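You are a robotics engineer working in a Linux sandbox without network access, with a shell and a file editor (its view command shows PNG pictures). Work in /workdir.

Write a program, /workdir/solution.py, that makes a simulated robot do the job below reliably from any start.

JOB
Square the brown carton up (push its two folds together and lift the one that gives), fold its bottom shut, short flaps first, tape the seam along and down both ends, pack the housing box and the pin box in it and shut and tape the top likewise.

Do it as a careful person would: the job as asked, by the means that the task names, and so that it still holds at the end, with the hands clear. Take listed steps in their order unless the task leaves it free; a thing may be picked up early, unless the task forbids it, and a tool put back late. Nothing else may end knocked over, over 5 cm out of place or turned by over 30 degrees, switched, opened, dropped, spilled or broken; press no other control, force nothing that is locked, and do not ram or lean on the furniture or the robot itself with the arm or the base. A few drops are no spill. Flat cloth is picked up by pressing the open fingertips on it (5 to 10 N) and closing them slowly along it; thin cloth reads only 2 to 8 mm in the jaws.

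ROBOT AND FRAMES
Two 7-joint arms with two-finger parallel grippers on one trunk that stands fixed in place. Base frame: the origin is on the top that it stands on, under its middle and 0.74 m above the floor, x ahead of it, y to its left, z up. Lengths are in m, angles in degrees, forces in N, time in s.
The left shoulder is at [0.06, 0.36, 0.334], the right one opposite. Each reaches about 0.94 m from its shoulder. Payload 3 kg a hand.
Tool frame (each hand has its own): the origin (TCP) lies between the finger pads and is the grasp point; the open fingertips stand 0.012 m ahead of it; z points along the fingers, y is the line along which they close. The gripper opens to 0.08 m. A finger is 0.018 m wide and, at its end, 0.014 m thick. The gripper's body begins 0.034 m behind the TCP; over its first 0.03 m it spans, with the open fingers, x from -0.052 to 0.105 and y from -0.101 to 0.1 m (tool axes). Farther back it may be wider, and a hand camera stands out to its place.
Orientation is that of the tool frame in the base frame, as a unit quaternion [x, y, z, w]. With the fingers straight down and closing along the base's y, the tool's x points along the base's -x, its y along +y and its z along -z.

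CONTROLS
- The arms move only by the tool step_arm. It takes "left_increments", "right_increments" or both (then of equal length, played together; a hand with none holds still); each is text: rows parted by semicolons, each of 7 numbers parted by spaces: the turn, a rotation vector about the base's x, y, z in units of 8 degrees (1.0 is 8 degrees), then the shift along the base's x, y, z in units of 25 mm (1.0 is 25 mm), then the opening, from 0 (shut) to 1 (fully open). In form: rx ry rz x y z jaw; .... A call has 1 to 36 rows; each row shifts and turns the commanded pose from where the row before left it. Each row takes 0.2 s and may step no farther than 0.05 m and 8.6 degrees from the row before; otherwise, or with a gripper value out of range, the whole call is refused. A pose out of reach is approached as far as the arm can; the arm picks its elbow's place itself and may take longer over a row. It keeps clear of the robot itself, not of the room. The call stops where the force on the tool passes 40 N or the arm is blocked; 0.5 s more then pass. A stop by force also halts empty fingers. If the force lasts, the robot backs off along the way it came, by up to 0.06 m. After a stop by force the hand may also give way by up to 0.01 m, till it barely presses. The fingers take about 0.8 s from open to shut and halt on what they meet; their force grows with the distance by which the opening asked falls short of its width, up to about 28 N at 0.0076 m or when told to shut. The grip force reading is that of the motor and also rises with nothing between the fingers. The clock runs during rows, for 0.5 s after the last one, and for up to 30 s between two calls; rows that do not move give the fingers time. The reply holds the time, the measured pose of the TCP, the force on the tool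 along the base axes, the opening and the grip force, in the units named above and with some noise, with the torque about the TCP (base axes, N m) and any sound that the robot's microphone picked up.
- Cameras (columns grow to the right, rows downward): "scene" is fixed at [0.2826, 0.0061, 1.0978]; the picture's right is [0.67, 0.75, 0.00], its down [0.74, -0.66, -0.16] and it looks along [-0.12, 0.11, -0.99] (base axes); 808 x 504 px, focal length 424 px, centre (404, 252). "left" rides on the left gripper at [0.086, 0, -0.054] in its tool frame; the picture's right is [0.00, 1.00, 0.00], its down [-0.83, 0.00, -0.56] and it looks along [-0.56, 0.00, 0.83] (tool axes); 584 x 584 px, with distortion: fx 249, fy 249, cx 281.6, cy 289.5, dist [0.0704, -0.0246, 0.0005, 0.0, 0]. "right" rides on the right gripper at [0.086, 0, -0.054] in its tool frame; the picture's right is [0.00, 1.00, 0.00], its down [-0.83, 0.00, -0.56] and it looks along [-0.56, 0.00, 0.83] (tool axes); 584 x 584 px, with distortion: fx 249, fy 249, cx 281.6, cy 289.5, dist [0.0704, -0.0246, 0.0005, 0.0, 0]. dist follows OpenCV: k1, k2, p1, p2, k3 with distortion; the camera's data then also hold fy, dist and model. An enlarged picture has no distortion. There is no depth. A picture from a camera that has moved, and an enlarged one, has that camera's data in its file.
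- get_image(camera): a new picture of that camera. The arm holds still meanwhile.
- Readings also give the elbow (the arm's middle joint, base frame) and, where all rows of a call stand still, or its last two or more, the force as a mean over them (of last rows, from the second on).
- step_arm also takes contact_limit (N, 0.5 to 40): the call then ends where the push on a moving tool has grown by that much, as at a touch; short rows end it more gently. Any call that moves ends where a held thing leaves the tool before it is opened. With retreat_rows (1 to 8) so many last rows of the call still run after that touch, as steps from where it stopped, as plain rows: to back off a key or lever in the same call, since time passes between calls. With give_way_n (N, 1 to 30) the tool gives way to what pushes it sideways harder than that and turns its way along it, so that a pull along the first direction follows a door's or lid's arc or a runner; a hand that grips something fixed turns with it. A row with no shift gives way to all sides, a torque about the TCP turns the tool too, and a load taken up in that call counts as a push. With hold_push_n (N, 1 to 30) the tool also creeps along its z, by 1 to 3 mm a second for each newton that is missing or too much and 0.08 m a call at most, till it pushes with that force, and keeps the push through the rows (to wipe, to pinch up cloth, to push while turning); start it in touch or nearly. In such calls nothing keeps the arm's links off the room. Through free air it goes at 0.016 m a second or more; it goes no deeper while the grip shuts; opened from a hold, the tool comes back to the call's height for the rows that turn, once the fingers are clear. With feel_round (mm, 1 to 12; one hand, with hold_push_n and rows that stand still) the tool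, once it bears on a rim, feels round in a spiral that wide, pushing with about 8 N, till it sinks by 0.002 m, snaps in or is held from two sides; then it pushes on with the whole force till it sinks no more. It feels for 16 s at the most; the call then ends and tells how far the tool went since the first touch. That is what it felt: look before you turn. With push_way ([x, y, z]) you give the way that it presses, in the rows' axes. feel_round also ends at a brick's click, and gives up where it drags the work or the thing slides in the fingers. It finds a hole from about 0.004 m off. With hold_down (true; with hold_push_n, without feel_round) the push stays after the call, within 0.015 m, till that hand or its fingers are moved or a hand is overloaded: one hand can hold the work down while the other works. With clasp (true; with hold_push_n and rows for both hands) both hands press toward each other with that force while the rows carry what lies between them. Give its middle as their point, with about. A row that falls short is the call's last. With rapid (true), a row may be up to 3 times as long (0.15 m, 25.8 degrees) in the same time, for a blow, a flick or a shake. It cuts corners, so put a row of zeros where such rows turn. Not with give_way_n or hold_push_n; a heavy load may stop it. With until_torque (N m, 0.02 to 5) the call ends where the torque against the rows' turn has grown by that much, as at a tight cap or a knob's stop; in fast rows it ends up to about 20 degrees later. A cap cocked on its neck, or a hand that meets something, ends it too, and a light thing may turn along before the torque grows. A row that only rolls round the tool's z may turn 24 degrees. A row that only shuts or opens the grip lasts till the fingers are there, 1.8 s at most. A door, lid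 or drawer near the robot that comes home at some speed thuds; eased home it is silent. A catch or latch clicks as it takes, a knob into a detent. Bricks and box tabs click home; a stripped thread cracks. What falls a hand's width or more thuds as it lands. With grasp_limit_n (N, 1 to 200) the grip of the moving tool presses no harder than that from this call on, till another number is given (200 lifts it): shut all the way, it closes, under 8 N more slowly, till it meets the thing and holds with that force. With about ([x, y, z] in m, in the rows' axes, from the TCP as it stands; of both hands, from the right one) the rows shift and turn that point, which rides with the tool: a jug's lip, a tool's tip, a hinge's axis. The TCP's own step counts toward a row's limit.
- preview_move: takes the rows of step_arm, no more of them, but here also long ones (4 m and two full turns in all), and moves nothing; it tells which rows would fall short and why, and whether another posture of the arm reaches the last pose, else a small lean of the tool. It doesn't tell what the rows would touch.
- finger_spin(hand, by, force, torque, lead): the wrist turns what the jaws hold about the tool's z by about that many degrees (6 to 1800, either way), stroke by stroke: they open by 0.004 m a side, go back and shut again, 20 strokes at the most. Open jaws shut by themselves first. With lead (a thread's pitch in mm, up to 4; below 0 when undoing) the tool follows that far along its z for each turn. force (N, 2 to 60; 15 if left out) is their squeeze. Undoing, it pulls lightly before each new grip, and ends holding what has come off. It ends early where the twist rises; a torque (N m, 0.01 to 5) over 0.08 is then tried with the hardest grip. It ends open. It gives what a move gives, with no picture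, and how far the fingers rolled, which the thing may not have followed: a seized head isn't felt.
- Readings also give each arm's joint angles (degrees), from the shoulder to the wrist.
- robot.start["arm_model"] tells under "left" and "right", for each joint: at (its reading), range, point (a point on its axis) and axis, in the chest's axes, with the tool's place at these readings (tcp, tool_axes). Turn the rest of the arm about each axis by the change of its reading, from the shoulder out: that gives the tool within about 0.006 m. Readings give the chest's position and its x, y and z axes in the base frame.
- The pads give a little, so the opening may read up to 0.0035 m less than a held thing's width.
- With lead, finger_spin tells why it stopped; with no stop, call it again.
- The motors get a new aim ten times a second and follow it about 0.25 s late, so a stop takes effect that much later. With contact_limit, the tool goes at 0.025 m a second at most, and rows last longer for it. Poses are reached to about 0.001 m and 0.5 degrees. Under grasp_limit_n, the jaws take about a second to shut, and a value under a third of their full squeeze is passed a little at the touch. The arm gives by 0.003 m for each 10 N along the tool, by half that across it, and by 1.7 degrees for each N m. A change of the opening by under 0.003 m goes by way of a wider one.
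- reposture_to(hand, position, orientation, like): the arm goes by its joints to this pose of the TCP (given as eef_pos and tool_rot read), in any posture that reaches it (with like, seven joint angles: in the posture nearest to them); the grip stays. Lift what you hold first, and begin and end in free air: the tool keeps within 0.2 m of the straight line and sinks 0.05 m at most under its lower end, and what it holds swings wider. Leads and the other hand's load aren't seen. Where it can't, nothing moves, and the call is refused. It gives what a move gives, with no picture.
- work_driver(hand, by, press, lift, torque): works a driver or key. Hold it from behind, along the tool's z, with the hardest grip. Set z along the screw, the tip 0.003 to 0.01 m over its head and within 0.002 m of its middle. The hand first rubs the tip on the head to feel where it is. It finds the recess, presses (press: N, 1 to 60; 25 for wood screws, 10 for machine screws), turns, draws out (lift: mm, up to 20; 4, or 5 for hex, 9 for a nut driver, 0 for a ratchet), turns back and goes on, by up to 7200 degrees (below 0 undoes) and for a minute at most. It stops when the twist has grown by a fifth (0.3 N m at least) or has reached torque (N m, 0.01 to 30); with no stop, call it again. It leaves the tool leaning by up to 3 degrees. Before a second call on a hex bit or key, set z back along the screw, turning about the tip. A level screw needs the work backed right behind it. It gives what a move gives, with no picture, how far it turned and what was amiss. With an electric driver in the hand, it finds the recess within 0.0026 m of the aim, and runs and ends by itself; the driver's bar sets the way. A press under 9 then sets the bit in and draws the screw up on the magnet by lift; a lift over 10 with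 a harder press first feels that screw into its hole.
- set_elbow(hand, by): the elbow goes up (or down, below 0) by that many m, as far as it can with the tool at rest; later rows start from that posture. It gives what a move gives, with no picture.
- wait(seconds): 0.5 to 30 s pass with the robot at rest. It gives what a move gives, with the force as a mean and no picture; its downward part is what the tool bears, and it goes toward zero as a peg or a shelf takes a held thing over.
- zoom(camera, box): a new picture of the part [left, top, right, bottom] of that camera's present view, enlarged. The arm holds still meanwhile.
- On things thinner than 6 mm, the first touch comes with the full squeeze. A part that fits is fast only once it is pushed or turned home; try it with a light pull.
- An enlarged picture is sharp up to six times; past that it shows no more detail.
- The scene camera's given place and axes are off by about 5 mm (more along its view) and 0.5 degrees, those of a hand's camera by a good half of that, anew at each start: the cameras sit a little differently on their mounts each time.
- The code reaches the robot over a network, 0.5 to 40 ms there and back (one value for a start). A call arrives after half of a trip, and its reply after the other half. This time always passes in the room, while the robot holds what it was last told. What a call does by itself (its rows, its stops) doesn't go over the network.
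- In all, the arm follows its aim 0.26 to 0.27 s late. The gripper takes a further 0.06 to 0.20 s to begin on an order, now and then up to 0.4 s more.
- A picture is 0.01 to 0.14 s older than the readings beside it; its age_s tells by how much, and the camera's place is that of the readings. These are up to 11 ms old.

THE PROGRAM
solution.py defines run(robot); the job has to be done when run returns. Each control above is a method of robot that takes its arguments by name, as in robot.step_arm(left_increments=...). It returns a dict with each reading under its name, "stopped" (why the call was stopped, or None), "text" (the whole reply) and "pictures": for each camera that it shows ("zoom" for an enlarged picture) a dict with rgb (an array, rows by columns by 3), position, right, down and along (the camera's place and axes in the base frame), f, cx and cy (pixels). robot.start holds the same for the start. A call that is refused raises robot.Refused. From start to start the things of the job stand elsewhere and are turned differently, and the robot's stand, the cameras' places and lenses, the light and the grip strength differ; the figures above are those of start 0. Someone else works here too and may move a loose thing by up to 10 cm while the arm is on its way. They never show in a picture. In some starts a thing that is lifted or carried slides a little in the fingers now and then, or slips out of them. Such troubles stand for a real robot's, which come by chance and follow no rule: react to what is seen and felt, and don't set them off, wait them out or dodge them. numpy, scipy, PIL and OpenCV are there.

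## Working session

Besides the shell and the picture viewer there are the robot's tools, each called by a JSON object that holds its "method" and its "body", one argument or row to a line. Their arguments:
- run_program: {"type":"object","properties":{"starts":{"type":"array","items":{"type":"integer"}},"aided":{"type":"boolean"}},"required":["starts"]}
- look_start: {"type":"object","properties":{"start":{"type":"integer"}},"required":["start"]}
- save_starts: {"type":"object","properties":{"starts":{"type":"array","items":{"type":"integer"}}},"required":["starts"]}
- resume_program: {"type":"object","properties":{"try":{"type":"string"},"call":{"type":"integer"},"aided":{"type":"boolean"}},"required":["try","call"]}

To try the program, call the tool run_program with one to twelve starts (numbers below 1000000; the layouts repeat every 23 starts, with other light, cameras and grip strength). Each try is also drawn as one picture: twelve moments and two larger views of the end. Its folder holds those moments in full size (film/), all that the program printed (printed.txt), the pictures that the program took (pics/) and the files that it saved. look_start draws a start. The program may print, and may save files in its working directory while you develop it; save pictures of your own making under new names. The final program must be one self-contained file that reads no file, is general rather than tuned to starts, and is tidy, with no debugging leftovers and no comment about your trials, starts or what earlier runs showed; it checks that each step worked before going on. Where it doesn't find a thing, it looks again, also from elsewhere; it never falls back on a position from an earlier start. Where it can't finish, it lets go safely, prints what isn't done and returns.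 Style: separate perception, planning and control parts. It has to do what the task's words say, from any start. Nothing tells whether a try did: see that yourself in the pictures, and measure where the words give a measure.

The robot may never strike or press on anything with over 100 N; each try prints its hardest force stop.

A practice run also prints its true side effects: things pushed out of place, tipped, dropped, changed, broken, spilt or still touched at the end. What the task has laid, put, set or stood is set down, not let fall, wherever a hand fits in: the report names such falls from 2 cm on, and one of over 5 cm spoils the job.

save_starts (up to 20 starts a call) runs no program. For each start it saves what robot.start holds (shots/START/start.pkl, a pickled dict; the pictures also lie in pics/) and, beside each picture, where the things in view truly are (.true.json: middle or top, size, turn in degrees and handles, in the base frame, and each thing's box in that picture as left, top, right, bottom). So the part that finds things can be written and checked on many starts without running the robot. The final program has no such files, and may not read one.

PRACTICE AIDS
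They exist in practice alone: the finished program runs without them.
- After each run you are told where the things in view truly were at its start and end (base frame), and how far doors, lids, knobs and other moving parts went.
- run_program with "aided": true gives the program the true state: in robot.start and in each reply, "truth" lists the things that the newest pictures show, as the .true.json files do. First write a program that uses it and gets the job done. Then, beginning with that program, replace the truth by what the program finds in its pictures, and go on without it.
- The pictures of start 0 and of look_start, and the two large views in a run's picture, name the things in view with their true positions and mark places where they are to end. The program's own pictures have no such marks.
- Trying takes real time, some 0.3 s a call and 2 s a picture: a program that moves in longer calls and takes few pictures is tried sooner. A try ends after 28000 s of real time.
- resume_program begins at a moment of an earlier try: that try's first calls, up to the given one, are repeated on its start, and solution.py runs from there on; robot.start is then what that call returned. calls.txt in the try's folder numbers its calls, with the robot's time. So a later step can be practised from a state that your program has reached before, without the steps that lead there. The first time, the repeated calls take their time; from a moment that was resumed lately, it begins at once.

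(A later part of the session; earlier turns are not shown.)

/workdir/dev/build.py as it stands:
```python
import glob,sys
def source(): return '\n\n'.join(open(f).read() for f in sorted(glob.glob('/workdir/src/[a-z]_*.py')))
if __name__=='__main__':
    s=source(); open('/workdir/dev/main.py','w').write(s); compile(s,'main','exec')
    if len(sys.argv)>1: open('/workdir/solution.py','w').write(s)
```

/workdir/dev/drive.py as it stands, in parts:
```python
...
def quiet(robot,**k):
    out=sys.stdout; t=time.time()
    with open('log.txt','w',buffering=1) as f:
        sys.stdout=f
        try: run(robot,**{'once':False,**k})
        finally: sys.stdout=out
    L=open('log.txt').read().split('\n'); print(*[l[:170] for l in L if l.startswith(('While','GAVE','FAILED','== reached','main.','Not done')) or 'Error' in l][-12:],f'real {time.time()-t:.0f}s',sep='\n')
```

```bash
cd /workdir; cat src/c_see.py; cat dev/lg.py dev/tr.py
```

```text
# ======================================================================================
# Perception
# ======================================================================================

# Colour: hue range (degrees, in the plane of log red/green and log blue/green), least tint,
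# and whether its patches are convex.
COLOURS = {"brown": (-72, -35, 0.26, False), "red": (-25, 15, 0.33, False), "gun": (-68, 15, 0.22, False),
           "green": (170, 225, 0.2, True), "blue": (90, 135, 0.24, True)}


def tint_of(rgb):
    """Each pixel's colour as a complex number, with the picture's grey at zero."""
    light = np.log(cv2.GaussianBlur(rgb.astype(np.float32), (0, 0), 0.8) + 6)
    tint = light[..., 0] - light[..., 1] + 1j * (light[..., 2] - light[..., 1])
    pale = tint[(rgb[..., 1] > 50) & (rgb.max(-1) < 245) & (np.abs(tint + 0.07j) < 0.22)]
    if len(pale) < 500:
        return tint
    grey = np.median(pale.real) + 1j * np.percentile(pale.imag, 75)
    return tint - pale[np.argsort(np.abs(pale - grey))[:len(pale) // 3]].mean()


class View:
    """A picture, its camera, and the spheres of the robot that may hide things in it."""

    def __init__(self, picture, blockers):
        self.rgb = np.asarray(picture["rgb"])
        self.tint = tint_of(self.rgb)
        self.frame = pose(picture["position"], np.column_stack([picture[k] for k in ("right", "down", "along")]))
        self.focal = vec(picture["f"], picture.get("fy", picture["f"]))
        self.centre = vec(picture["cx"], picture["cy"])
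        self.lens = picture.get("dist", (0, 0, 0, 0, 0))
        self.blockers = blockers
        self._masks, self._distances = {}, {}

    def _plane(self, points):
        local = (points - self.frame[:3, 3]) @ self.frame[:3, :3]
        return local[..., :2] / np.maximum(local[..., 2:], 1e-3)

    def pixels(self, points):
        plane = self._plane(points)
        r2 = np.minimum((plane ** 2).sum(-1, keepdims=True), 3.0)
        k1, k2, p1, p2, k3 = self.lens
        skew = vec(p2, p1)
        plane = plane * (1 + r2 * (k1 + r2 * (k2 + r2 * k3)) + 2 * (plane @ skew)[..., None]) + r2 * skew
        return self.centre + self.focal * plane

    def read(self, image, points):
        """An image's values where the points appear."""
        columns, rows = np.moveaxis(self.pixels(points), -1, 0)
        return map_coordinates(image, [rows, columns], order=1, mode="nearest")

    def framed(self, points):
        pixels = self.pixels(points)
        return np.all((pixels > 4) & (pixels < vec(*self.rgb.shape[1::-1]) - 5), -1)

    def shows(self, points):
        """Which of the points lie in the picture with no part of the robot before them."""
        rays, centres = points - self.frame[:3, 3], self.blockers[:, :3] - self.frame[:3, 3]
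        nearest = np.clip(rays @ centres.T / (rays ** 2).sum(1)[:, None], 0, 1)
        misses = np.linalg.norm(rays[:, None] * nearest[..., None] - centres, axis=-1) > self.blockers[:, 3]
        return self.framed(points) & misses.all(1)

    def mask(self, colour):
        if colour not in self._masks:
            low, high, least, convex = COLOURS[colour]
            hue = (np.degrees(np.angle(self.tint)) - low) % 360
            raw = ((hue < high - low) & (np.abs(self.tint) > least)).astype(np.uint8)
            raw = cv2.morphologyEx(raw, cv2.MORPH_CLOSE, np.ones((5, 5), np.uint8))
            filled = np.zeros_like(raw)
            for contour in cv2.findContours(raw, cv2.RETR_EXTERNAL, cv2.CHAIN_APPROX_SIMPLE)[0]:
                if cv2.contourArea(contour) > 20:
                    cv2.fillPoly(filled, [cv2.convexHull(contour) if convex else contour], 1)
            self._masks[colour] = filled
        return self._masks[colour]

    def edge_distance(self, colour, points):
        """How many pixels the points lie outside the colour's patches (negative inside)."""
        if colour not in self._distances:
            mask = self.mask(colour)
            inside, outside = (cv2.distanceTransform(m, cv2.DIST_L2, cv2.DIST_MASK_PRECISE) for m in (mask, 1 - mask))
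            signed = np.clip(np.where(mask > 0, 0.5 - inside, outside - 0.5), -500, 500)
            self._distances[colour] = cv2.GaussianBlur(signed, (0, 0), 1.0)
        return self.read(self._distances[colour], points)

    def outline(self, solids):
        """Points on the solids' common outline, as weights of their corners."""
        flat = [(self._plane(solid) * self.focal).astype(np.float32) for solid in solids]
        rings = [cv2.convexHull(points, returnPoints=False)[:, 0] for points in flat]
        firsts = np.cumsum([0] + [len(solid) for solid in solids])
        weights = []
        for solid, points, ring, first in zip(solids, flat, rings, firsts):
            others = [p[r] for p, r in zip(flat, rings) if p is not points]
            for a, b in zip(ring, np.roll(ring, -1)):
                edge = points[b] - points[a]
                outward = vec(edge[1], -edge[0]) / (np.linalg.norm(edge) + 1e-9)
                count = int(min(np.linalg.norm(edge) / 5, 50) + 0.5)
                for part in (np.arange(count) + 0.5) / max(count, 1):
                    probe = self._plane(solid[a] * (1 - part) + solid[b] * part) * self.focal + 2.5 * outward
                    if all(cv2.pointPolygonTest(other, tuple(probe), False) < 0 for other in others):
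                        weights.append(np.zeros(firsts[-1]))
                        weights[-1][[first + a, first + b]] = 1 - part, part
        return np.reshape(weights, (-1, firsts[-1]))

    def patches(self, colour, height, least_area):
        """The colour's patches, taken to lie at a height: corners (x, y) of each, largest first."""
        cell = 0.004
        grid = np.stack([*np.mgrid[-0.3:0.8:cell, -0.95:0.95:cell]], -1)
        points = np.dstack([grid, np.full(grid.shape[:2], height)])
        top_view = (self.read(self.mask(colour), points) * self.framed(points)).astype(np.uint8)
        contours = cv2.findContours(top_view, cv2.RETR_EXTERNAL, cv2.CHAIN_APPROX_SIMPLE)[0]
        large = [c for c in contours if cv2.contourArea(c) * cell ** 2 > least_area]
        return [grid[c[:, 0, 1], c[:, 0, 0]].astype(np.float32) for c in sorted(large, key=cv2.contourArea)[::-1]]


@dataclass
class Match:
    values: np.ndarray
    agreement: float                     # share of the visible outline that lies on the colour's edge
    visible: float                       # share of the outline that is in view
    size: np.ndarray = None              # of a box, as it lies

    def good(self, agreement=0.7, visible=0.6):
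        return self.agreement >= agreement and self.visible >= visible


def fit(views, colour, shape_of, guess, spread, reach=20):
    """Lays a shape's outline on the edge of a colour, by robust Gauss-Newton steps.

    shape_of(values, view) gives the solids, and `spread` tells how far each value may be
    from its guess. Edges farther than about `reach` pixels don't draw the outline.
    """
    guess, spread = np.array(guess, float), np.array(spread, float)
    values = guess.copy()
    for scale in np.r_[np.geomspace(reach, 1.2, 12), 1.2, 1.2]:
        chosen, total = [], 0
        for view in views:
            solids = shape_of(values, view)
            weights = view.outline(solids)
            chosen.append(weights[view.shows(weights @ np.vstack(solids))])
            total += len(weights)

        def misses(trial):
            return np.concatenate([view.edge_distance(colour, weights @ np.vstack(shape_of(trial, view)))
                                   for view, weights in zip(views, chosen)])

        now = misses(values)
        if len(now) < 12:
            return Match(values, 0.0, 0.0)
        slopes = np.column_stack([(misses(values + 0.01 * step) - now) / 0.01 for step in np.diag(spread)])
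        now = now - np.clip(np.median(now), 0, 2)        # blur makes a colour's patch a little small
        trust = 1 / (scale * 1.5 * (1 + (now / scale / 1.5) ** 2)) ** 2
        values = values - spread * np.linalg.solve(slopes.T @ (slopes * trust[:, None]) + np.eye(len(guess)),
                                                   slopes.T @ (trust * now) + (values - guess) / spread)
    return Match(values, np.mean(np.abs(now) < 2.5), len(now) / total)


def rectangle_of(patch):
    """Middle (x, y) of a patch and the direction of its long side."""
    (x, y), (a, b), angle = cv2.minAreaRect(patch)
    return vec(x, y, angle if a > b else angle + 90)


def placed(frame, solids):
    return [carry_points(frame, solid) for solid in solids]


def fit_on_table(view, colour, solids, guesses, height=0.0):
    """The best match (x, y, yaw) of a rigid shape, tried from each guess."""
    def shape_of(values, _):
        return placed(moved(flat_pose(*values), Z * height), solids)
    matches = [fit([view], colour, shape_of, guess, (0.04, 0.04, 20)) for guess in guesses]
    return max(matches, key=lambda m: m.agreement * min(m.visible, 0.5), default=Match(np.zeros(3), 0.0, 0.0))


def find_box(view, colour, size, floor=0.0):
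    patches = view.patches(colour, floor + size[2], 0.3 * size[0] * size[1])[:3]
    return replace(fit_on_table(view, colour, box_shape(size), [rectangle_of(patch) for patch in patches], floor), size=size)


def find_gun(view):
    """Takes each red patch for the roll's hub and swings the handle round it."""
    along_handle = np.linspace(HANDLE.mean(0) - X * 0.06, HANDLE.mean(0) + X * 0.06, 12)
    guesses = []
    for patch in view.patches("red", 2 * GUN_HALF_THICKNESS, 0.0015)[:4]:
        hub = rectangle_of(patch)[:2]
        trials = [vec(*(hub - (turn(Z, yaw) @ ROLL)[:2]), yaw) for yaw in range(0, 360, 4)]
        hits = [view.read(view.mask("red"), carry_points(flat_pose(*t), along_handle) + Z * 0.04).mean() for t in trials]
        if max(hits) > 0.3:
            guesses.append(trials[np.argmax(hits)])
    return fit_on_table(view, "gun", gun_shape(), guesses, GUN_HALF_THICKNESS)


def find_flat_carton(view):
    """The flat carton's middle, and the yaw at which its length runs along y."""
    guesses = []
    for patch in view.patches("brown", 2 * BOARD, 0.04)[:2]:
        x, y, yaw = rectangle_of(patch)
        guesses += [(x, y + shift, wrap(yaw, 90)) for shift in (0, -0.05, 0.05)]
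    return fit_on_table(view, "brown", placed(pose(-Y * WIDTH / 2), tube_shape(2, LEFT)), guesses)


def giving_side(view, frame):
    """The side of the fold that gives: the slits in the flat carton's upper layer lie off it."""
    def darkest(side):
        band = np.array([[(x, -side * (LENGTH - WIDTH) / 2 + dy, 3 * BOARD) for dy in np.arange(-0.014, 0.015, 0.001)]
                         for x in np.r_[0.065:0.125:0.01, -0.125:-0.065:0.01]])
        band = carry_points(frame, band)
        shades = view.read(view.rgb[..., 0], band[view.shows(band[:, 14])]).astype(float)
        return np.median(shades.min(1) / (np.median(shades, 1) + 1)) if len(shades) else 1.0
    return min((LEFT, RIGHT), key=darkest)


def find_leaflet(views):
    """Sweeps a leaning sheet through the views till its small brown drawings coincide.

    Returns the sheet's frame and the span along it in which it may stand, or None.
    """
    def drawings(view):
        _, labels, stats, _ = cv2.connectedComponentsWithStats(view.mask("brown"))
        return (stats[:, cv2.CC_STAT_AREA] < 3000)[labels].astype(np.uint8)

    def shared(frame):
        points = carry_points(frame, sheet)
        return sheet[np.all([view.read(mask, points) * view.framed(points) for view, mask in zip(views, masks)], 0), 1]

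    masks = [drawings(view) for view in views]
    sheet = np.array([(0, y, z) for y in np.arange(-0.5, 0.5, 0.008) for z in np.arange(0.03, 0.26, 0.012)])
    frames = [flat_pose(x, 0, yaw) @ pose(rotation=turn(Y, LEAFLET_LEAN))
              for x in np.arange(0.3, 0.6, 0.006) for yaw in range(-24, 25, 2)]
    frame = max(frames, key=lambda f: len(shared(f)))
    found = shared(frame)
    if len(found) < 60:
        return None
    first, last = np.percentile(found, (3, 97))
    return frame, last + 0.02 - LEAFLET_WIDTH, first - 0.02 + LEAFLET_WIDTH


def brown_shifts(view, place):
    """Shifts that lead from a place to itself and to the middle of each large brown patch at its height."""
    return [np.zeros(2)] + [rectangle_of(patch)[:2] - place[:2] for patch in view.patches("brown", place[2], 0.02)[:2]]


def first_good(matches):
    """The first of the matches that leaves no doubt, or else the best one."""
    seen = []
    for match in matches:
        if match.good(0.85):
            return match
        seen.append(match)
    return max(seen, key=lambda match: match.agreement * min(match.visible, 0.6))


def fit_tube(view, frame, side, opening):
    """The carton on its long wall, near a frame: values x, y, yaw and how far it is open."""
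    def shape_of(values, _):
        return placed(flat_pose(*values[:3]), tube_shape(values[3], side))
    middle = carry_points(frame, tube_shape(opening, side)[0].mean(0))
    return first_good(fit([view], "brown", shape_of, (*frame[:2, 3] + shift, yaw_of(frame), guess), (0.04, 0.04, 15, 10), 40)
                      for shift in brown_shifts(view, middle) for guess in dict.fromkeys((opening, 2, 20, 50, 90)))


def fit_carton(view, guess, doubts=()):
    """The standing carton near a guess, and how well it matches. `doubts` are flaps that may be bent otherwise."""
    def carton_of(values):
        return Carton(*values[:3], guess.middle, values[3], dict(zip(guess.bends, values[4:])))

    def match_with(shift, bends):
        return fit([view], "brown", lambda values, _: carton_of(values).shape(),
                   [*vec(guess.x, guess.y) + shift, guess.yaw, guess.shear, *bends.values()],
                   [0.04, 0.04, 15, 3 if max(bends.values()) > 80 else 10, *(6 if 10 < b < 80 else 1 for b in bends.values())], 40)

    states = [guess.bends] + [{**guess.bends, flap: bend} for flap in doubts
                              for bend in ((0, 22, SPRUNG) if flap in LONG_FLAPS else (0, SPRUNG)) if abs(bend - guess.bends[flap]) > 12]
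    if doubts == LONG_FLAPS:
        states += [{**guess.bends, **dict.fromkeys(doubts, bend)} for bend in (SPRUNG, 90)]
    match = first_good(max((match_with(shift, bends) for bends in states), key=lambda m: m.agreement)
                       for shift in brown_shifts(view, vec(guess.x, guess.y, guess.top)))
    return carton_of(match.values), match


def on_seam(view, carton):
    """The carton, set so that its seam lies on the dark gap between the shut flaps if that is to be seen."""
    red = view.rgb[..., 0].astype(np.float32) + 5
    gloom = cv2.GaussianBlur(1 - red / cv2.morphologyEx(red, cv2.MORPH_CLOSE, np.ones((13, 13))), (0, 0), 1)
    seam = np.linspace((0, -0.11, carton.top), (0, 0.11, carton.top), 56)
    seam = seam[view.framed(carry_points(carton.frame, seam))]
    cartons = [replace(carton, x=carton.x + shift, yaw=carton.yaw + skew)
               for shift in np.arange(-0.025, 0.025, 0.0005) for skew in np.arange(-6, 6, 0.25)]
    darkness = view.read(gloom, np.array([carry_points(trial.frame, seam) for trial in cartons])).mean(1)
    return cartons[darkness.argmax()] if darkness.max() > 0.2 else carton


def tape_share(view, carton, places, across):
    """The share of places on the carton whose colour differs from the bare board on both sides."""
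    points = carry_points(carton.frame, [[vec(*place) + X * x for x in (-across, 0, across)] for place in places])
    points = points[view.shows(points.reshape(-1, 3)).reshape(-1, 3).all(1)]
    if len(points) < len(places) / 2:
        return 0.0
    tint = view.read(cv2.blur(view.tint.real, (5, 5)), points) + 1j * view.read(cv2.blur(view.tint.imag, (5, 5)), points)
    return np.mean(np.abs(tint[:, ::2] - tint[:, 1:2]).min(1) > 0.065)


def seam_taped(view, carton):
    return tape_share(view, carton, [(0, y, carton.top) for y in np.linspace(-0.105, 0.105, 15)], 0.05) > 0.9


def end_taped(view, carton, end):
    places = [(0, end * (LENGTH / 2 + BOARD), carton.top - depth) for depth in np.linspace(0.018, 0.045, 10)]
    return tape_share(view, carton, places, 0.05) > 0.75
import sys,glob,re
d=sorted(glob.glob(f'/workdir/runs/{sys.argv[1]}*'))[0]; a,b=(int(x) for x in sys.argv[2:4]) if len(sys.argv)>3 else (0,99999); n=0
for l in open(d+'/log.txt'):
    m=re.match(r'   \[(\d+)',l) or re.search(r'call (\d+)',l)
    if m: n=int(m.group(1))
    if not a<=n<=b: continue
    if len(sys.argv)<4 and re.match(r'   \[\d+\] [lr] p',l) and 'limit at' not in l and 'slip' not in l and 'left the' not in l and 'reach' not in l: continue
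    l=l.rstrip()
    if 'q' not in sys.argv: l=re.sub(r' q\[[^\]]*\]','',l)
    for x,y in (("the force on the tool changed by as much as was asked; the commanded pose now lies on the row's line, as far along as the tool got",'TOUCH'),("(the readings are from after the stop); the commanded pose is now the measured one",''),("'hold_push_n'",'push'),("'contact_limit'",'lim'),(', ',','),('the force on the tool passed its limit at','FORCE'),('REFUSED reposture_to it found no way there; nothing moved','REFUSED')): l=l.replace(x,y)
    print(re.sub(r'(?<![0-9])0[.]','.',l.strip())[:250])
"""compact fit lines: tr.py RUN first last"""
import sys,glob,re
d=glob.glob(f'/workdir/runs/{sys.argv[1]}')[0]; a,b=int(sys.argv[2]),int(sys.argv[3]); n=0
for l in open(d+'/log.txt'):
    m=re.match(r'   \[(\d+)',l) or re.search(r'call (\d+)',l)
    if m: n=int(m.group(1))
    if not a<=n<=b: continue
    if 'fit_carton' in l:
        v=eval(re.search(r'fit_carton (\[.*?\])',l).group(1)); ins=re.search(r'inside:(\S+ \S+ \S+)',l); fl=re.findall(r'[fklr][BT]:-?\d+',l)
        print(re.search(r'\[\d+\|pic\d+\]',l).group(0),f'fit {v[0]:.3f} {v[1]:.3f} y{v[2]:.1f} s{v[3]:.1f}',[round(x) for x in v[4:]],re.search(r' a\d\S+ v\S+',l).group(0),'|',ins and ins.group(1),*[f for f in fl if abs(int(f[3:]))>3])
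    elif l.startswith(('While','==')): print(l.rstrip()[:130])
```

```bash
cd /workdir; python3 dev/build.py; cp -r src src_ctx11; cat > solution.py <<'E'
import sys; sys.path.insert(0,'/workdir/dev'); import drive
def run(robot):
    drive.quiet(robot,verbose=True)
E
```

```text
(no output)
```

{"method": "run_program", "body": {
  "starts": [38,27,25,30]
}}

```text
start 38: the program ran to its end; ended at 1124 s after 576 calls; force stops 0; side effects: none; picture: runs/081_start38/film.png
truly, at the start (base frame, m): housing box middle [0.043, 0.199, 0.015], turned -159.0 degrees; brown carton inside top [0.124, -0.112, 0.089], turned -80.0 degrees; pin box middle [0.192, 0.217, 0.02], turned -22.0 degrees; clipboard middle [0.5, 0.38, 0.009], turned -84.0 degrees; leaflet middle [0.49, -0.091, 0.133], turned -76.0 degrees
truly, at the end (base frame, m): brown carton middle [0.102, -0.018, 0.137], turned -93.0 degrees; housing box middle [0.257, 0.268, 0.015], turned -180.0 degrees; brown carton inside top [0.188, -0.022, 0.181], turned -93.0 degrees; pin box middle [0.258, 0.367, 0.02], turned 0.0 degrees
truly, parts that move: brown carton back top flap turns from 90 (shut) to 0 (open) degrees: 0 at the start, -0.1 to 5.2 on the way, 1.3 at the end; brown carton back wall turns from 90 (shut) to 0 (open) degrees: 178 at the start, 45 to 178 on the way, 90.9 at the end; brown carton front top flap turns from 90 (shut) to 0 (open) degrees: 0 at the start, -1.4 to 3.4 on the way, 0.6 at the end; brown carton left top flap turns from 90 (shut) to 0 (open) degrees: 0 at the start, 0 to 0.5 on the way, 0.3 at the end; brown carton left wall turns from 90 (shut) to 0 (open) degrees: 2 at the start, 2 to 135 on the way, 89.1 at the end; brown carton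 back bottom flap turns from 90 (shut) to 0 (open) degrees: 0 at the start, 0 to 88 on the way, 49.5 at the end; brown carton front bottom flap turns from 90 (shut) to 0 (open) degrees: 0 at the start, -2.3 to 87.8 on the way, 48.8 at the end; brown carton left bottom flap turns from 90 (shut) to 0 (open) degrees: 0 at the start, 0 to 165.5 on the way, 94.9 at the end
While trying to tape the bottom: the long flaps do not shut.
While trying to tape the bottom: the tape does not stick.
While trying to tape the bottom: the long flaps do not shut.
While trying to tape the bottom: the long flaps do not shut.
While trying to tape the bottom: the long flaps do not shut.
While trying to tape the bottom: the long flaps do not shut.
While trying to tape the bottom: the long flaps do not shut.
While trying to tape the bottom: the long flaps do not shut.
GAVE UP
real 867s

start 27: the program ran to its end; ended at 1532 s after 728 calls; force stops 0; side effects: none; picture: runs/081_start27/film.png
truly, at the start (base frame, m): housing box middle [0.105, 0.181, 0.015], turned -96.0 degrees; brown carton inside top [0.137, -0.1, 0.089], turned -72.0 degrees; pin box middle [0.233, 0.165, 0.02], turned 107.0 degrees; leaflet middle [0.537, -0.137, 0.133], turned -85.0 degrees; clipboard middle [0.5, 0.28, 0.009], turned -84.0 degrees; brown carton back top flap middle [0.321, -0.219, 0.012], turned to 0.0 degrees (shut 90.0, open 0.0); brown carton back wall middle [0.231, -0.248, 0.012], turned to 178.0 degrees (shut 90.0, open 0.0); brown carton front top flap middle [0.269, -0.057, 0.002], turned to 0.0 degrees (shut 90.0, open 0.0); brown carton left top flap middle [0.255, -0.025, 0.009], turned to 0.0 degrees (shut 90.0, open 0.0)
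truly, at the end (base frame, m): brown carton middle [0.28, -0.026, 0.055], turned -94.0 degrees; brown carton left top flap middle [0.199, 0.055, 0.098], turned to 94.2 degrees (shut 90.0, open 0.0); brown carton left wall middle [0.201, 0.098, 0.054], turned to 87.8 degrees (shut 90.0, open 0.0); brown carton front top flap middle [0.236, -0.023, 0.105], turned to 90.4 degrees (shut 90.0, open 0.0); brown carton back top flap middle [0.149, -0.024, 0.104], turned to 90.1 degrees (shut 90.0, open 0.0); brown carton back wall middle [0.106, -0.021, 0.052], turned to 92.2 degrees (shut 90.0, open 0.0); brown carton front bottom flap middle [0.238, -0.023, 0.003], turned to 89.0 degrees (shut 90.0, open 0.0); brown carton right top flap middle [0.186, -0.102, 0.097], turned to 95.0 degrees (shut 90.0, open 0.0); brown carton right wall middle [0.185, -0.145, 0.054], turned to 87.8 degrees (shut 90.0, open 0.0); clipboard middle [0.5, 0.28, 0.009], turned -84.0 degrees; leaflet middle [0.537, -0.137, 0.133], turned -85.0 degrees
truly, parts that move: brown carton back top flap turns from 90 (shut) to 0 (open) degrees: 0 at the start, -0.4 to 90.2 on the way, 90.1 at the end; brown carton back wall turns from 90 (shut) to 0 (open) degrees: 178 at the start, 45 to 178 on the way, 92.2 at the end; brown carton front top flap turns from 90 (shut) to 0 (open) degrees: 0 at the start, -1.7 to 90.4 on the way, 90.4 at the end; brown carton left top flap turns from 90 (shut) to 0 (open) degrees: 0 at the start, -1.4 to 165.2 on the way, 94.2 at the end; brown carton back bottom flap turns from 90 (shut) to 0 (open) degrees: 0 at the start, -0.6 to 89 on the way, 89 at the end; brown carton left wall turns from 90 (shut) to 0 (open) degrees: 2 at the start, 2 to 135 on the way,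 87.8 at the end; brown carton front bottom flap turns from 90 (shut) to 0 (open) degrees: 0 at the start, -1 to 89 on the way, 89 at the end; brown carton left bottom flap turns from 90 (shut) to 0 (open) degrees: 0 at the start, -0.1 to 164.9 on the way, 90.9 at the end
While trying to tape the bottom: the long flaps do not shut.
== reached 12 call 726 t 1532
real 1282s

start 25: the program ran to its end; ended at 904 s after 457 calls; force stops 1, the hardest at 42 N; side effects: none; picture: runs/081_start25/film.png
truly, at the start (base frame, m): housing box middle [0.092, 0.176, 0.015], turned 35.0 degrees; brown carton inside top [0.09, -0.165, 0.089], turned -90.0 degrees; pin box middle [0.215, 0.147, 0.02], turned -77.0 degrees; leaflet middle [0.529, -0.25, 0.133], turned -90.0 degrees; brown carton back top flap middle [0.229, -0.335, 0.012], turned to 0.0 degrees (shut 90.0, open 0.0); brown carton back wall middle [0.135, -0.335, 0.012], turned to 178.0 degrees (shut 90.0, open 0.0); red tape gun middle [0.164, -0.586, 0.029], turned 10.0 degrees; brown carton front top flap middle [0.229, -0.165, 0.002], turned to 0.0 degrees (shut 90.0, open 0.0); brown carton left top flap middle [0.225, -0.13, 0.009], turned to 0.0 degrees (shut 90.0, open 0.0); brown carton back bottom flap middle [0.041, -0.335, 0.012], turned to 0.0 degrees (shut 90.0, open 0.0); brown carton left wall middle [0.135, -0.13, 0.009], turned to 2.0 degrees (shut 90.0, open 0.0)
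truly, at the end (base frame, m): brown carton middle [0.358, -0.784, 0.137], turned -73.0 degrees; housing box middle [0.245, 0.268, 0.015], turned 0.0 degrees; brown carton inside top [0.441, -0.758, 0.181], turned -73.0 degrees; pin box middle [0.263, 0.367, 0.02], turned -1.0 degrees
truly, parts that move: brown carton back top flap turns from 90 (shut) to 0 (open) degrees: 0 at the start, -0.7 to 3.5 on the way, 1.4 at the end; brown carton back wall turns from 90 (shut) to 0 (open) degrees: 178 at the start, 45 to 178 on the way, 92.1 at the end; brown carton front top flap turns from 90 (shut) to 0 (open) degrees: 0 at the start, -0.6 to 5.6 on the way, 0.1 at the end; brown carton left top flap turns from 90 (shut) to 0 (open) degrees: 0 at the start, 0 to 0.3 on the way, 0.1 at the end; brown carton back bottom flap turns from 90 (shut) to 0 (open) degrees: 0 at the start, 0 to 91.9 on the way, 43.3 at the end; brown carton left wall turns from 90 (shut) to 0 (open) degrees: 2 at the start, 2 to 135 on the way, 87.9 at the end; brown carton left bottom flap turns from 90 (shut) to 0 (open) degrees: 0 at the start, 0 to 165.9 on the way, 94.7 at the end; brown carton front bottom flap turns from 90 (shut) to 0 (open) degrees: 0 at the start, -1.4 to 87.6 on the way, 28.9 at the end
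While trying to tape the bottom: the long flaps do not shut.
While trying to tape the bottom: stopped in row 6 (right hand): the force on the tool passed its limit at 42 N (the readings are from after the stop); the commanded pose 
While trying to tape the bottom: the carton is not to be seen.
While trying to tape the bottom: the carton is not to be seen.
While trying to tape the bottom: the carton is not to be seen.
While trying to tape the bottom: the carton is not to be seen.
While trying to tape the bottom: the carton is not to be seen.
While trying to tape the bottom: the carton is not to be seen.
GAVE UP
real 767s

start 30: the program ran to its end; ended at 1254 s after 603 calls; force stops 0; side effects: none; picture: runs/081_start30/film.png
truly, at the start (base frame, m): housing box middle [0.198, -0.205, 0.015], turned 14.0 degrees; brown carton inside top [0.16, 0.115, 0.089], turned 90.0 degrees; pin box middle [0.045, -0.175, 0.02], turned 105.0 degrees; brown carton back bottom flap middle [0.209, 0.285, 0.012], turned to 0.0 degrees (shut 90.0, open 0.0)
truly, at the end (base frame, m): brown carton middle [0.117, -0.005, 0.052], turned 88.0 degrees; housing box middle [0.202, -0.003, 0.019], turned 178.0 degrees; pin box middle [0.187, -0.004, 0.054], turned -2.0 degrees
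truly, parts that move: brown carton back bottom flap turns from 90 (shut) to 0 (open) degrees: 0 at the start, -0.9 to 90.4 on the way, 90 at the end; brown carton left bottom flap turns from 90 (shut) to 0 (open) degrees: 0 at the start, 0 to 165.7 on the way, 90 at the end; brown carton front bottom flap turns from 90 (shut) to 0 (open) degrees: 0 at the start, -0.5 to 90.4 on the way, 90 at the end; brown carton left wall turns from 90 (shut) to 0 (open) degrees: 2 at the start, 2 to 135 on the way, 88.1 at the end; brown carton left top flap turns from 90 (shut) to 0 (open) degrees: 0 at the start, -1.5 to 88.5 on the way, 46.8 at the end; brown carton front top flap turns from 90 (shut) to 0 (open) degrees: 0 at the start, -1.4 to 4.8 on the way, -1.4 at the end; brown carton back wall turns from 90 (shut) to 0 (open) degrees: 178 at the start, 45 to 178 on the way, 91.9 at the end; brown carton back top flap turns from 90 (shut) to 0 (open) degrees: 0 at the start, -4 to 4 on the way, -1.4 at the end
While trying to fold the top's short flaps: a flap did not follow the fingertips.
While trying to fold the top's short flaps: the fingertips missed a flap's edge.
While trying to fold the top's short flaps: the fingertips missed a flap's edge.
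While trying to fold the top's short flaps: the fingertips missed a flap's edge.
While trying to fold the top's short flaps: the fingertips missed a flap's edge.
While trying to fold the top's short flaps: the fingertips missed a flap's edge.
While trying to fold the top's short flaps: the fingertips missed a flap's edge.
While trying to fold the top's short flaps: the fingertips missed a flap's edge.
GAVE UP
real 947s
```

```bash
cd /workdir; grep -n "^==\|^While" runs/081_start38/log.txt | cut -c1-120; grep -n "^==\|^While" runs/081_start25/log.txt| cut -c1-120;  grep -n "^==\|^While" runs/081_start27/log.txt| cut -c1-120; grep -n "^==\|^While" runs/081_start30/log.txt| cut -c1-120
```

```text
1:== 0 look the table over call 0 t 0
3:== 1 set the boxes aside call 20 t 34
33:== 2 square the carton up call 55 t 106
78:== 3 stand it bottom up call 143 t 288
88:== 4 fold the bottom's short flaps call 168 t 335
129:== 5 fold the bottom's long flaps call 220 t 446
145:== 6 tape the bottom call 249 t 507
167:While trying to tape the bottom: the long flaps do not shut.
217:While trying to tape the bottom: the tape does not stick.
249:While trying to tape the bottom: the long flaps do not shut.
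274:While trying to tape the bottom: the long flaps do not shut.
299:While trying to tape the bottom: the long flaps do not shut.
324:While trying to tape the bottom: the long flaps do not shut.
349:While trying to tape the bottom: the long flaps do not shut.
374:While trying to tape the bottom: the long flaps do not shut.
1:== 0 look the table over call 0 t 0
3:== 1 set the boxes aside call 21 t 35
33:== 2 square the carton up call 54 t 104
76:== 3 stand it bottom up call 134 t 276
86:== 4 fold the bottom's short flaps call 153 t 317
127:== 5 fold the bottom's long flaps call 204 t 424
143:== 6 tape the bottom call 233 t 485
172:While trying to tape the bottom: the long flaps do not shut.
239:While trying to tape the bottom: stopped in row 6 (right hand): the force on the tool passed its limit at 42 N (the 
253:While trying to tape the bottom: the carton is not to be seen.
258:While trying to tape the bottom: the carton is not to be seen.
263:While trying to tape the bottom: the carton is not to be seen.
268:While trying to tape the bottom: the carton is not to be seen.
273:While trying to tape the bottom: the carton is not to be seen.
278:While trying to tape the bottom: the carton is not to be seen.
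1:== 0 look the table over call 0 t 0
3:== 1 set the boxes aside call 20 t 33
36:== 2 square the carton up call 54 t 105
79:== 3 stand it bottom up call 135 t 279
89:== 4 fold the bottom's short flaps call 153 t 320
130:== 5 fold the bottom's long flaps call 206 t 435
146:== 6 tape the bottom call 235 t 498
175:While trying to tape the bottom: the long flaps do not shut.
255:== 7 turn the carton upright call 404 t 847
286:== 8 pack the boxes call 461 t 957
319:== 9 fold the top's short flaps call 506 t 1062
360:== 10 fold the top's long flaps call 563 t 1182
376:== 11 tape the top call 592 t 1244
460:== reached 12 call 726 t 1532
1:== 0 look the table over call 0 t 0
3:== 1 set the boxes aside call 20 t 36
31:== 2 square the carton up call 56 t 112
82:== 3 stand it bottom up call 140 t 287
92:== 4 fold the bottom's short flaps call 164 t 335
133:== 5 fold the bottom's long flaps call 220 t 451
149:== 6 tape the bottom call 249 t 512
234:== 7 turn the carton upright call 379 t 803
252:== 8 pack the boxes call 415 t 879
288:== 9 fold the top's short flaps call 460 t 986
317:While trying to fold the top's short flaps: a flap did not follow the fingertips.
323:While trying to fold the top's short flaps: the fingertips missed a flap's edge.
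330:While trying to fold the top's short flaps: the fingertips missed a flap's edge.
337:While trying to fold the top's short flaps: the fingertips missed a flap's edge.
344:While trying to fold the top's short flaps: the fingertips missed a flap's edge.
351:While trying to fold the top's short flaps: the fingertips missed a flap's edge.
358:While trying to fold the top's short flaps: the fingertips missed a flap's edge.
365:While trying to fold the top's short flaps: the fingertips missed a flap's edge.
```

View /workdir/runs/081_start27/film.png

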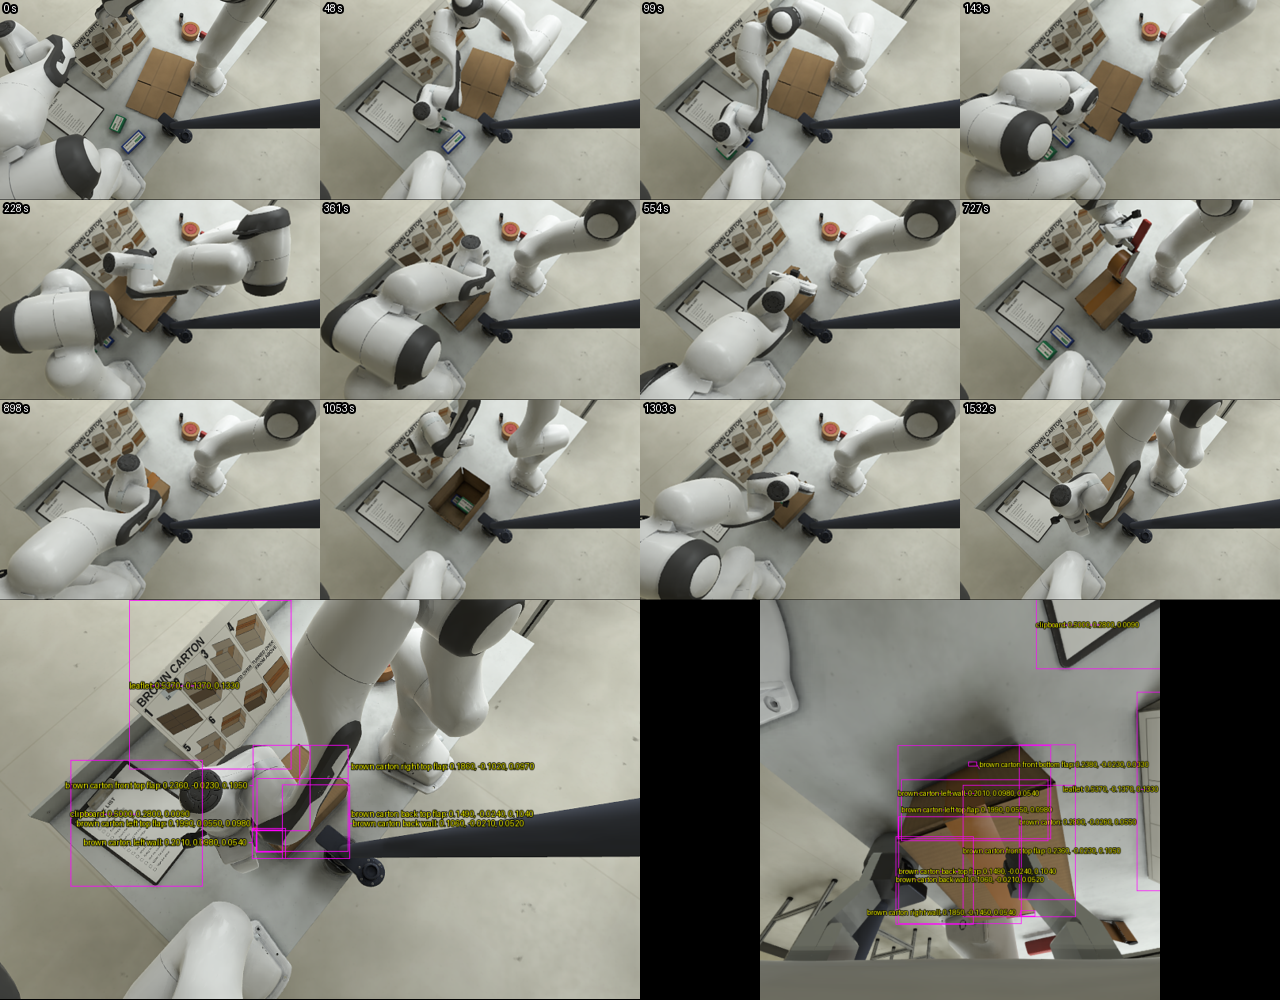

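```bash
cd /workdir; python3 dev/lg.py 081_start38 249 350 | cut -c1-230
```

```text
[249|pic19] fit_carton [.192,.006,-2.147,-1.979,94.787,94.833,48.08,49.849] a.95 v1.00 |
== 6 tape the bottom call 249 t 507
[252|pic20] fit_carton [.192,.005,-2.132,-2.005,94.704,94.761,48.122,49.535] a.96 v1.00 |
[255] l p[.1917,.0056,.3135] F[-.5,-.4,.1] o.0795
[256] l p[.1923,.0052,.2554] F[.0,-.6,.8] o.0795 {lim: 10}
[257] l p[.1912,.0051,.2419] F[.3,-.6,.0] o.0795 {lim: 2.5} stopped in row 9 (left hand): TOUCH
[258] l p[.1915,.0049,.2379] F[.3,.0,2.9] o.0795 {push: 5}
[259] l p[.1793,-.0241,.2345] F[.8,-1.4,1.7] o.0796 {push: 5}
[260] l p[.1798,-.0237,.3043] F[-.2,-.9,-.5] o.0797
[263|pic21] fit_carton [.181,-.023,-4.198,-2.284,94.704,94.805,46.568,47.615] a.98 v1.00 |
[266] l p[.1704,-.0924,.2962] F[.4,.3,.0] o.0797
[267] l p[.1739,-.0912,.2745] F[-.6,-.2,-.1] o.0797
[268] l p[.1732,-.0896,.2567] F[-1.5,.0,1.0] o.0797 {lim: 30}
[269] l p[.1733,-.092,.2527] F[-.2,-.5,1.2] o.0705 {lim: 30}
[270] l p[.1718,-.0917,.2469] F[-.9,.2,1.5] o.0638 {lim: 30}
[271] l p[.1717,-.0909,.2433] F[1.4,-.2,1.8] o.058 {lim: 30}
[272] l p[.1714,-.0908,.2375] F[.6,.6,3.2] o.0532 {lim: 30}
[273] l p[.1714,-.0914,.2323] F[-.4,.4,3.0] o.0492 {lim: 30}
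[274] l p[.171,-.0918,.2268] F[.0,1.4,4.3] o.0456 {lim: 30}
[275] l p[.1703,-.0922,.2205] F[1.3,-1.9,6.4] o.044 {lim: 30}
[276] l p[.1701,-.0925,.2145] F[.4,.5,6.3] o.0421 {lim: 30}
[277] l p[.1707,-.0922,.2087] F[1.6,1.8,14.9] o.0409 {lim: 30}
[278] l p[.1706,-.0922,.2102] F[.7,.9,9.1] o.0409 {push: 11}
While trying to tape the bottom: the long flaps do not shut.
[279] l p[.1699,-.0926,.2127] F[-.4,.6,4.6] o.0597
[280] l p[.1703,-.0912,.3169] F[.1,-.2,-.8] o.0602
[281] r p[.4116,-.3599,.7903] F[-.4,.4,.0] o.0794
[288|pic22] fit_carton [.189,-.024,-5.798,-.471,94.704,94.844,48.218,48.724] a.98 v1.00 |
[290] l p[.1893,-.0232,.3135] F[-.1,-.6,-.8] o.0802
[291] l p[.1887,-.0234,.2551] F[.2,-.1,-.4] o.0802 {lim: 10}
[292] l p[.189,-.0252,.24] F[-1.0,.1,.1] o.0802 {lim: 2.5} stopped in row 10 (left hand): TOUCH
[293] l p[.1895,-.0255,.2353] F[.5,-.5,2.6] o.0802 {push: 5}
[294] l p[.1803,-.0256,.2316] F[-.3,-.5,3.1] o.0802 {push: 5}
[295] l p[.1794,-.0249,.3006] F[.7,.7,.3] o.0802
[298|pic23] fit_carton [.183,-.022,-3.941,-.586,94.704,94.884,47.932,48.519] a.96 v1.00 |
[301] l p[.1721,-.0912,.2966] F[.8,-.1,.3] o.0802
[302] l p[.1754,-.0893,.2747] F[.3,.5,.5] o.0802
[303] l p[.1741,-.0901,.256] F[-.7,.1,.7] o.0802 {lim: 30}
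[304] l p[.1753,-.0892,.2535] F[.3,.3,.7] o.0712 {lim: 30}
[305] l p[.1741,-.0907,.2484] F[-.2,.2,.6] o.0642 {lim: 30}
[306] l p[.1737,-.0901,.2427] F[.1,-.4,.9] o.0586 {lim: 30}
[307] l p[.1724,-.0915,.2374] F[.0,.1,3.1] o.0526 {lim: 30}
[308] l p[.1732,-.0904,.2324] F[1.0,.2,4.0] o.049 {lim: 30}
[309] l p[.1719,-.0909,.227] F[.1,.8,3.4] o.0459 {lim: 30}
[310] l p[.1718,-.0915,.2202] F[-.1,.4,6.4] o.0439 {lim: 30}
[311] l p[.1729,-.091,.2141] F[-.5,.6,4.8] o.042 {lim: 30}
[312] l p[.1723,-.0915,.2086] F[.9,2.1,16.4] o.0417 {lim: 30}
[313] l p[.1724,-.0913,.2097] F[.6,1.0,10.4] o.0423 {push: 11}
[314|pic24] on_seam .1827 -.0221 -3.94 |
[315] l p[.1724,-.0913,.2097] F[.6,1.3,11.4] o.0423 {push: 11,'hold_down': True}
[316] l p[.1724,-.0913,.2097] F[.3,1.9,11.8] rp
[317] l p[.1724,-.0913,.2097] F[.6,.9,11.6] rp
[318|pic25] find_gun [.236,-.495,3.938] a.90 v1.00 |
[318] plan right .24 [-114,6,36,169,-134,-8,53]
[319] l p[.1724,-.0913,.2097] F[-.7,2.6,10.5] rp
[320] l p[.1724,-.0913,.2097] F[.0,1.6,11.5] rp
[321] l p[.1724,-.0913,.2097] F[.8,1.3,11.9] rp
[322] l p[.1724,-.0913,.2097] F[.1,1.4,11.7] o.0423 r p[.1918,-.5134,.0752] F[.4,-.7,.4] o.0595
[323] l p[.1724,-.0913,.2097] F[-.1,1.4,11.3] o.0423 r p[.191,-.5125,.0286] F[.5,-.1,.2] o.0595 {lim: 6}
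[324] l p[.1724,-.0913,.2097] F[-1.0,.6,9.6] o.0423 r p[.1909,-.5126,.0285] F[.2,.4,.3] o.0215
[325] l p[.1723,-.0913,.2101] F[.2,2.0,10.5] o.0423 r p[.1924,-.513,.0744] F[.4,1.5,-4.1] o.0223
[326] l p[.1724,-.0914,.21] F[-.3,1.3,12.7] rp
[327] l p[.1724,-.0914,.2099] F[.5,1.7,11.1] rp
[328] l p[.1724,-.0914,.2099] F[.2,1.3,10.9] rp
[329] l p[.1725,-.0914,.2099] F[.6,.1,10.6] rp
[330] l p[.1725,-.0914,.2099] F[-.6,.8,11.0] rp
[331] l p[.1725,-.0915,.2099] F[.6,.9,11.1] o.0423 r p[.206,.2755,.2572] F[.2,.0,-3.9] o.0219
[332] l p[.1724,-.0916,.2099] F[.6,.6,10.9] o.0423 r p[.2049,.2693,.2563] F[.2,.1,-4.6] o.0219 {lim: 3} stopped in row 6 (right hand): TOUCH
[333] l p[.1722,-.0921,.2102] F[-.2,-1.9,10.1] o.0423 r p[.2054,.2659,.2582] F[.3,4.9,-3.1] o.0221 {push: 7.5}
[334] l p[.1722,-.0922,.2103] F[-.1,-1.0,9.8] o.0423 r p[.2028,.2483,.3226] F[.6,3.1,-3.9] o.0222 {push: 7.5}
[335] l p[.1722,-.0926,.2103] F[-.1,-2.3,9.6] o.042 r p[.2014,.2161,.3535] F[-.2,7.2,-1.9] o.023
[336] l p[.1719,-.0926,.2103] F[-.5,-1.8,9.6] o.042 r p[.202,.2167,.3483] F[1.4,7.9,2.4] o.023 {push: 9}
[337] l p[.1713,-.0937,.21] F[-2.7,-6.1,11.4] o.0416 r p[.2,.1765,.3516] F[2.9,9.1,3.9] o.0241 {push: 9}
While trying to tape the bottom: the tape does not stick.
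[338] l p[.1722,-.0936,.2099] F[-.2,-5.2,12.3] o.0416 r p[.1977,.1846,.3601] F[-.8,-.2,-4.2] o.0219
[339] l p[.1725,-.0925,.2774] F[.5,.2,.8] o.0418
[349] r p[.2963,.1845,.4892] F[.5,-.2,-4.9] o.0219
[349] plan right .24 [-114,7,42,165,-153,-8,77]
```

```bash
cd /workdir; python3 dev/lg.py 081_start27 235 320 | cut -c1-230
```

```text
[235|pic19] fit_carton [.19,.004,-1.121,-2.246,94.822,94.567,44.265,46.581] a.99 v1.00 |
== 6 tape the bottom call 235 t 498
[238|pic20] fit_carton [.191,.004,-1.181,-2.345,94.766,94.522,46.095,45.047] a.96 v1.00 |
[241] l p[.1913,.0037,.3161] F[-.3,-.2,.1] o.0802
[242] l p[.1905,.0051,.2577] F[.3,-.4,-.8] o.0802 {lim: 10}
[243] l p[.1915,.0046,.2451] F[.3,.7,.4] o.0802 {lim: 2.5} stopped in row 8 (left hand): TOUCH
[244] l p[.1915,.0041,.2396] F[.3,.3,2.1] o.0802 {push: 5}
[245] l p[.1801,-.0234,.2358] F[-.9,.8,3.1] o.0802 {push: 5}
[246] l p[.1787,-.0244,.3032] F[.2,-.5,.7] o.0802
[249|pic21] fit_carton [.182,-.021,-5.064,-1.838,94.766,94.475,44.638,44.929] a1.00 v1.00 |
[251] l p[.1817,-.0217,.3191] F[.4,.2,.2] o.0802
[252] l p[.1804,-.0217,.261] F[-.4,1.3,.2] o.0802 {lim: 10}
[253] l p[.1819,-.0215,.245] F[-.4,.5,-.3] o.0802 {lim: 2.5} stopped in row 9 (left hand): TOUCH
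[254] l p[.1823,-.0219,.24] F[.0,.2,2.2] o.0802 {push: 5}
[255] l p[.1802,-.024,.2366] F[.0,.0,3.6] o.0802 {push: 5}
[256] l p[.1784,-.0252,.3035] F[-.3,.5,.1] o.0802
[259|pic22] fit_carton [.18,-.021,-4.358,-1.893,94.766,94.427,44.598,45.039] a1.00 v1.00 |
[262] l p[.1694,-.0911,.2962] F[-.1,-.4,.2] o.0802
[263] l p[.172,-.0887,.2749] F[-.6,.4,.2] o.0802
[264] l p[.1717,-.0884,.2558] F[-.4,.0,.7] o.0802 {lim: 30}
[265] l p[.1722,-.0881,.2525] F[-.1,-.5,1.1] o.071 {lim: 30}
[266] l p[.1718,-.0906,.2486] F[1.6,.5,2.2] o.064 {lim: 30}
[267] l p[.1697,-.0881,.2429] F[.7,-.7,1.8] o.0581 {lim: 30}
[268] l p[.1706,-.0896,.2373] F[-.8,2.0,3.4] o.0531 {lim: 30}
[269] l p[.1715,-.0909,.2319] F[.0,1.8,3.3] o.0494 {lim: 30}
[270] l p[.1697,-.0907,.2282] F[.3,-1.5,5.0] o.0455 {lim: 30}
[271] l p[.17,-.0909,.2204] F[-.5,-.4,5.0] o.0434 {lim: 30}
[272] l p[.1697,-.0906,.2134] F[.1,.2,7.5] o.0426 {lim: 30}
[273] l p[.1692,-.0903,.208] F[.8,.7,18.3] o.0414 {lim: 30}
[274] l p[.1687,-.09,.2106] F[1.3,.8,13.1] o.0416 {push: 11}
While trying to tape the bottom: the long flaps do not shut.
[275] l p[.1688,-.0898,.2123] F[.7,-.7,5.4] o.0593
[276] l p[.1699,-.0887,.316] F[-.7,-.3,.6] o.0597
[277] r p[.4116,-.3593,.7903] F[-.2,.0,.4] o.08
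[284|pic23] fit_carton [.19,-.021,-6.355,.678,94.766,94.385,46.428,46.64] a.98 v1.00 |
[286] l p[.1903,-.0204,.3159] F[.8,-.6,-.2] o.0796
[287] l p[.1912,-.0202,.2565] F[.0,.2,.0] o.0796 {lim: 10}
[288] l p[.1896,-.0202,.2426] F[.6,.5,-.6] o.0796 {lim: 2.5} stopped in row 10 (left hand): TOUCH
[289] l p[.1902,-.0206,.2378] F[1.2,.0,2.6] o.0796 {push: 5}
[290] l p[.1804,-.0237,.2332] F[.2,-.5,2.6] o.0796 {push: 5}
[291] l p[.1803,-.0239,.3006] F[.1,.8,-.1] o.0796
[294|pic24] fit_carton [.182,-.021,-3.966,-.114,94.766,94.348,46.457,46.801] a.99 v1.00 |
[297] l p[.1715,-.0903,.2968] F[-.4,.0,.0] o.0796
[298] l p[.1752,-.0872,.274] F[-.4,.0,.2] o.0796
[299] l p[.1735,-.0881,.2564] F[-.3,.2,.2] o.0796 {lim: 30}
[300] l p[.174,-.0895,.2524] F[.2,-1.3,1.5] o.0706 {lim: 30}
[301] l p[.1735,-.0882,.2482] F[.5,-.4,2.1] o.0638 {lim: 30}
[302] l p[.1739,-.088,.2433] F[1.1,-.1,1.2] o.0578 {lim: 30}
[303] l p[.1724,-.0893,.2373] F[1.0,.6,3.5] o.0532 {lim: 30}
[304] l p[.1718,-.0888,.2317] F[.2,-.2,3.2] o.0488 {lim: 30}
[305] l p[.172,-.0901,.2271] F[.0,1.0,4.5] o.046 {lim: 30}
[306] l p[.1721,-.0894,.2207] F[.3,-2.5,5.0] o.0433 {lim: 30}
[307] l p[.1713,-.0895,.2143] F[.3,1.6,6.5] o.0422 {lim: 30}
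[308] l p[.172,-.0908,.2085] F[.9,2.8,16.8] o.0406 {lim: 30}
[309] l p[.1719,-.0907,.2097] F[1.7,1.2,10.5] o.041 {push: 11}
[310|pic25] on_seam .1821 -.0206 -3.97 |
[311] l p[.1719,-.0907,.2097] F[.1,1.1,10.9] o.041 {push: 11,'hold_down': True}
[312] l p[.1718,-.0906,.2099] F[1.2,2.7,12.9] rp
[313] l p[.1718,-.0906,.2099] F[.6,2.5,12.2] rp
[314|pic26] find_gun [.248,-.56,6.013] a.92 v1.00 |
[315] l p[.1718,-.0906,.2099] F[.7,2.5,11.8] rp
[316] l p[.1718,-.0906,.2099] F[.2,2.5,12.1] rp
[317] l p[.1718,-.0906,.2099] F[-.4,2.6,11.3] rp
[318] l p[.1718,-.0906,.2099] F[-.3,1.3,12.6] o.0413 r p[.2049,-.5793,.0749] F[-.2,-.5,-.6] o.0599
[319] l p[.1718,-.0906,.2099] F[.1,1.6,12.0] o.0413 r p[.204,-.5792,.0296] F[.0,.6,-.2] o.0599 {lim: 6}
[320] l p[.1718,-.0907,.2099] F[.1,3.0,13.8] o.0413 r p[.2042,-.5791,.0299] F[-.2,-.1,.3] o.0219
```

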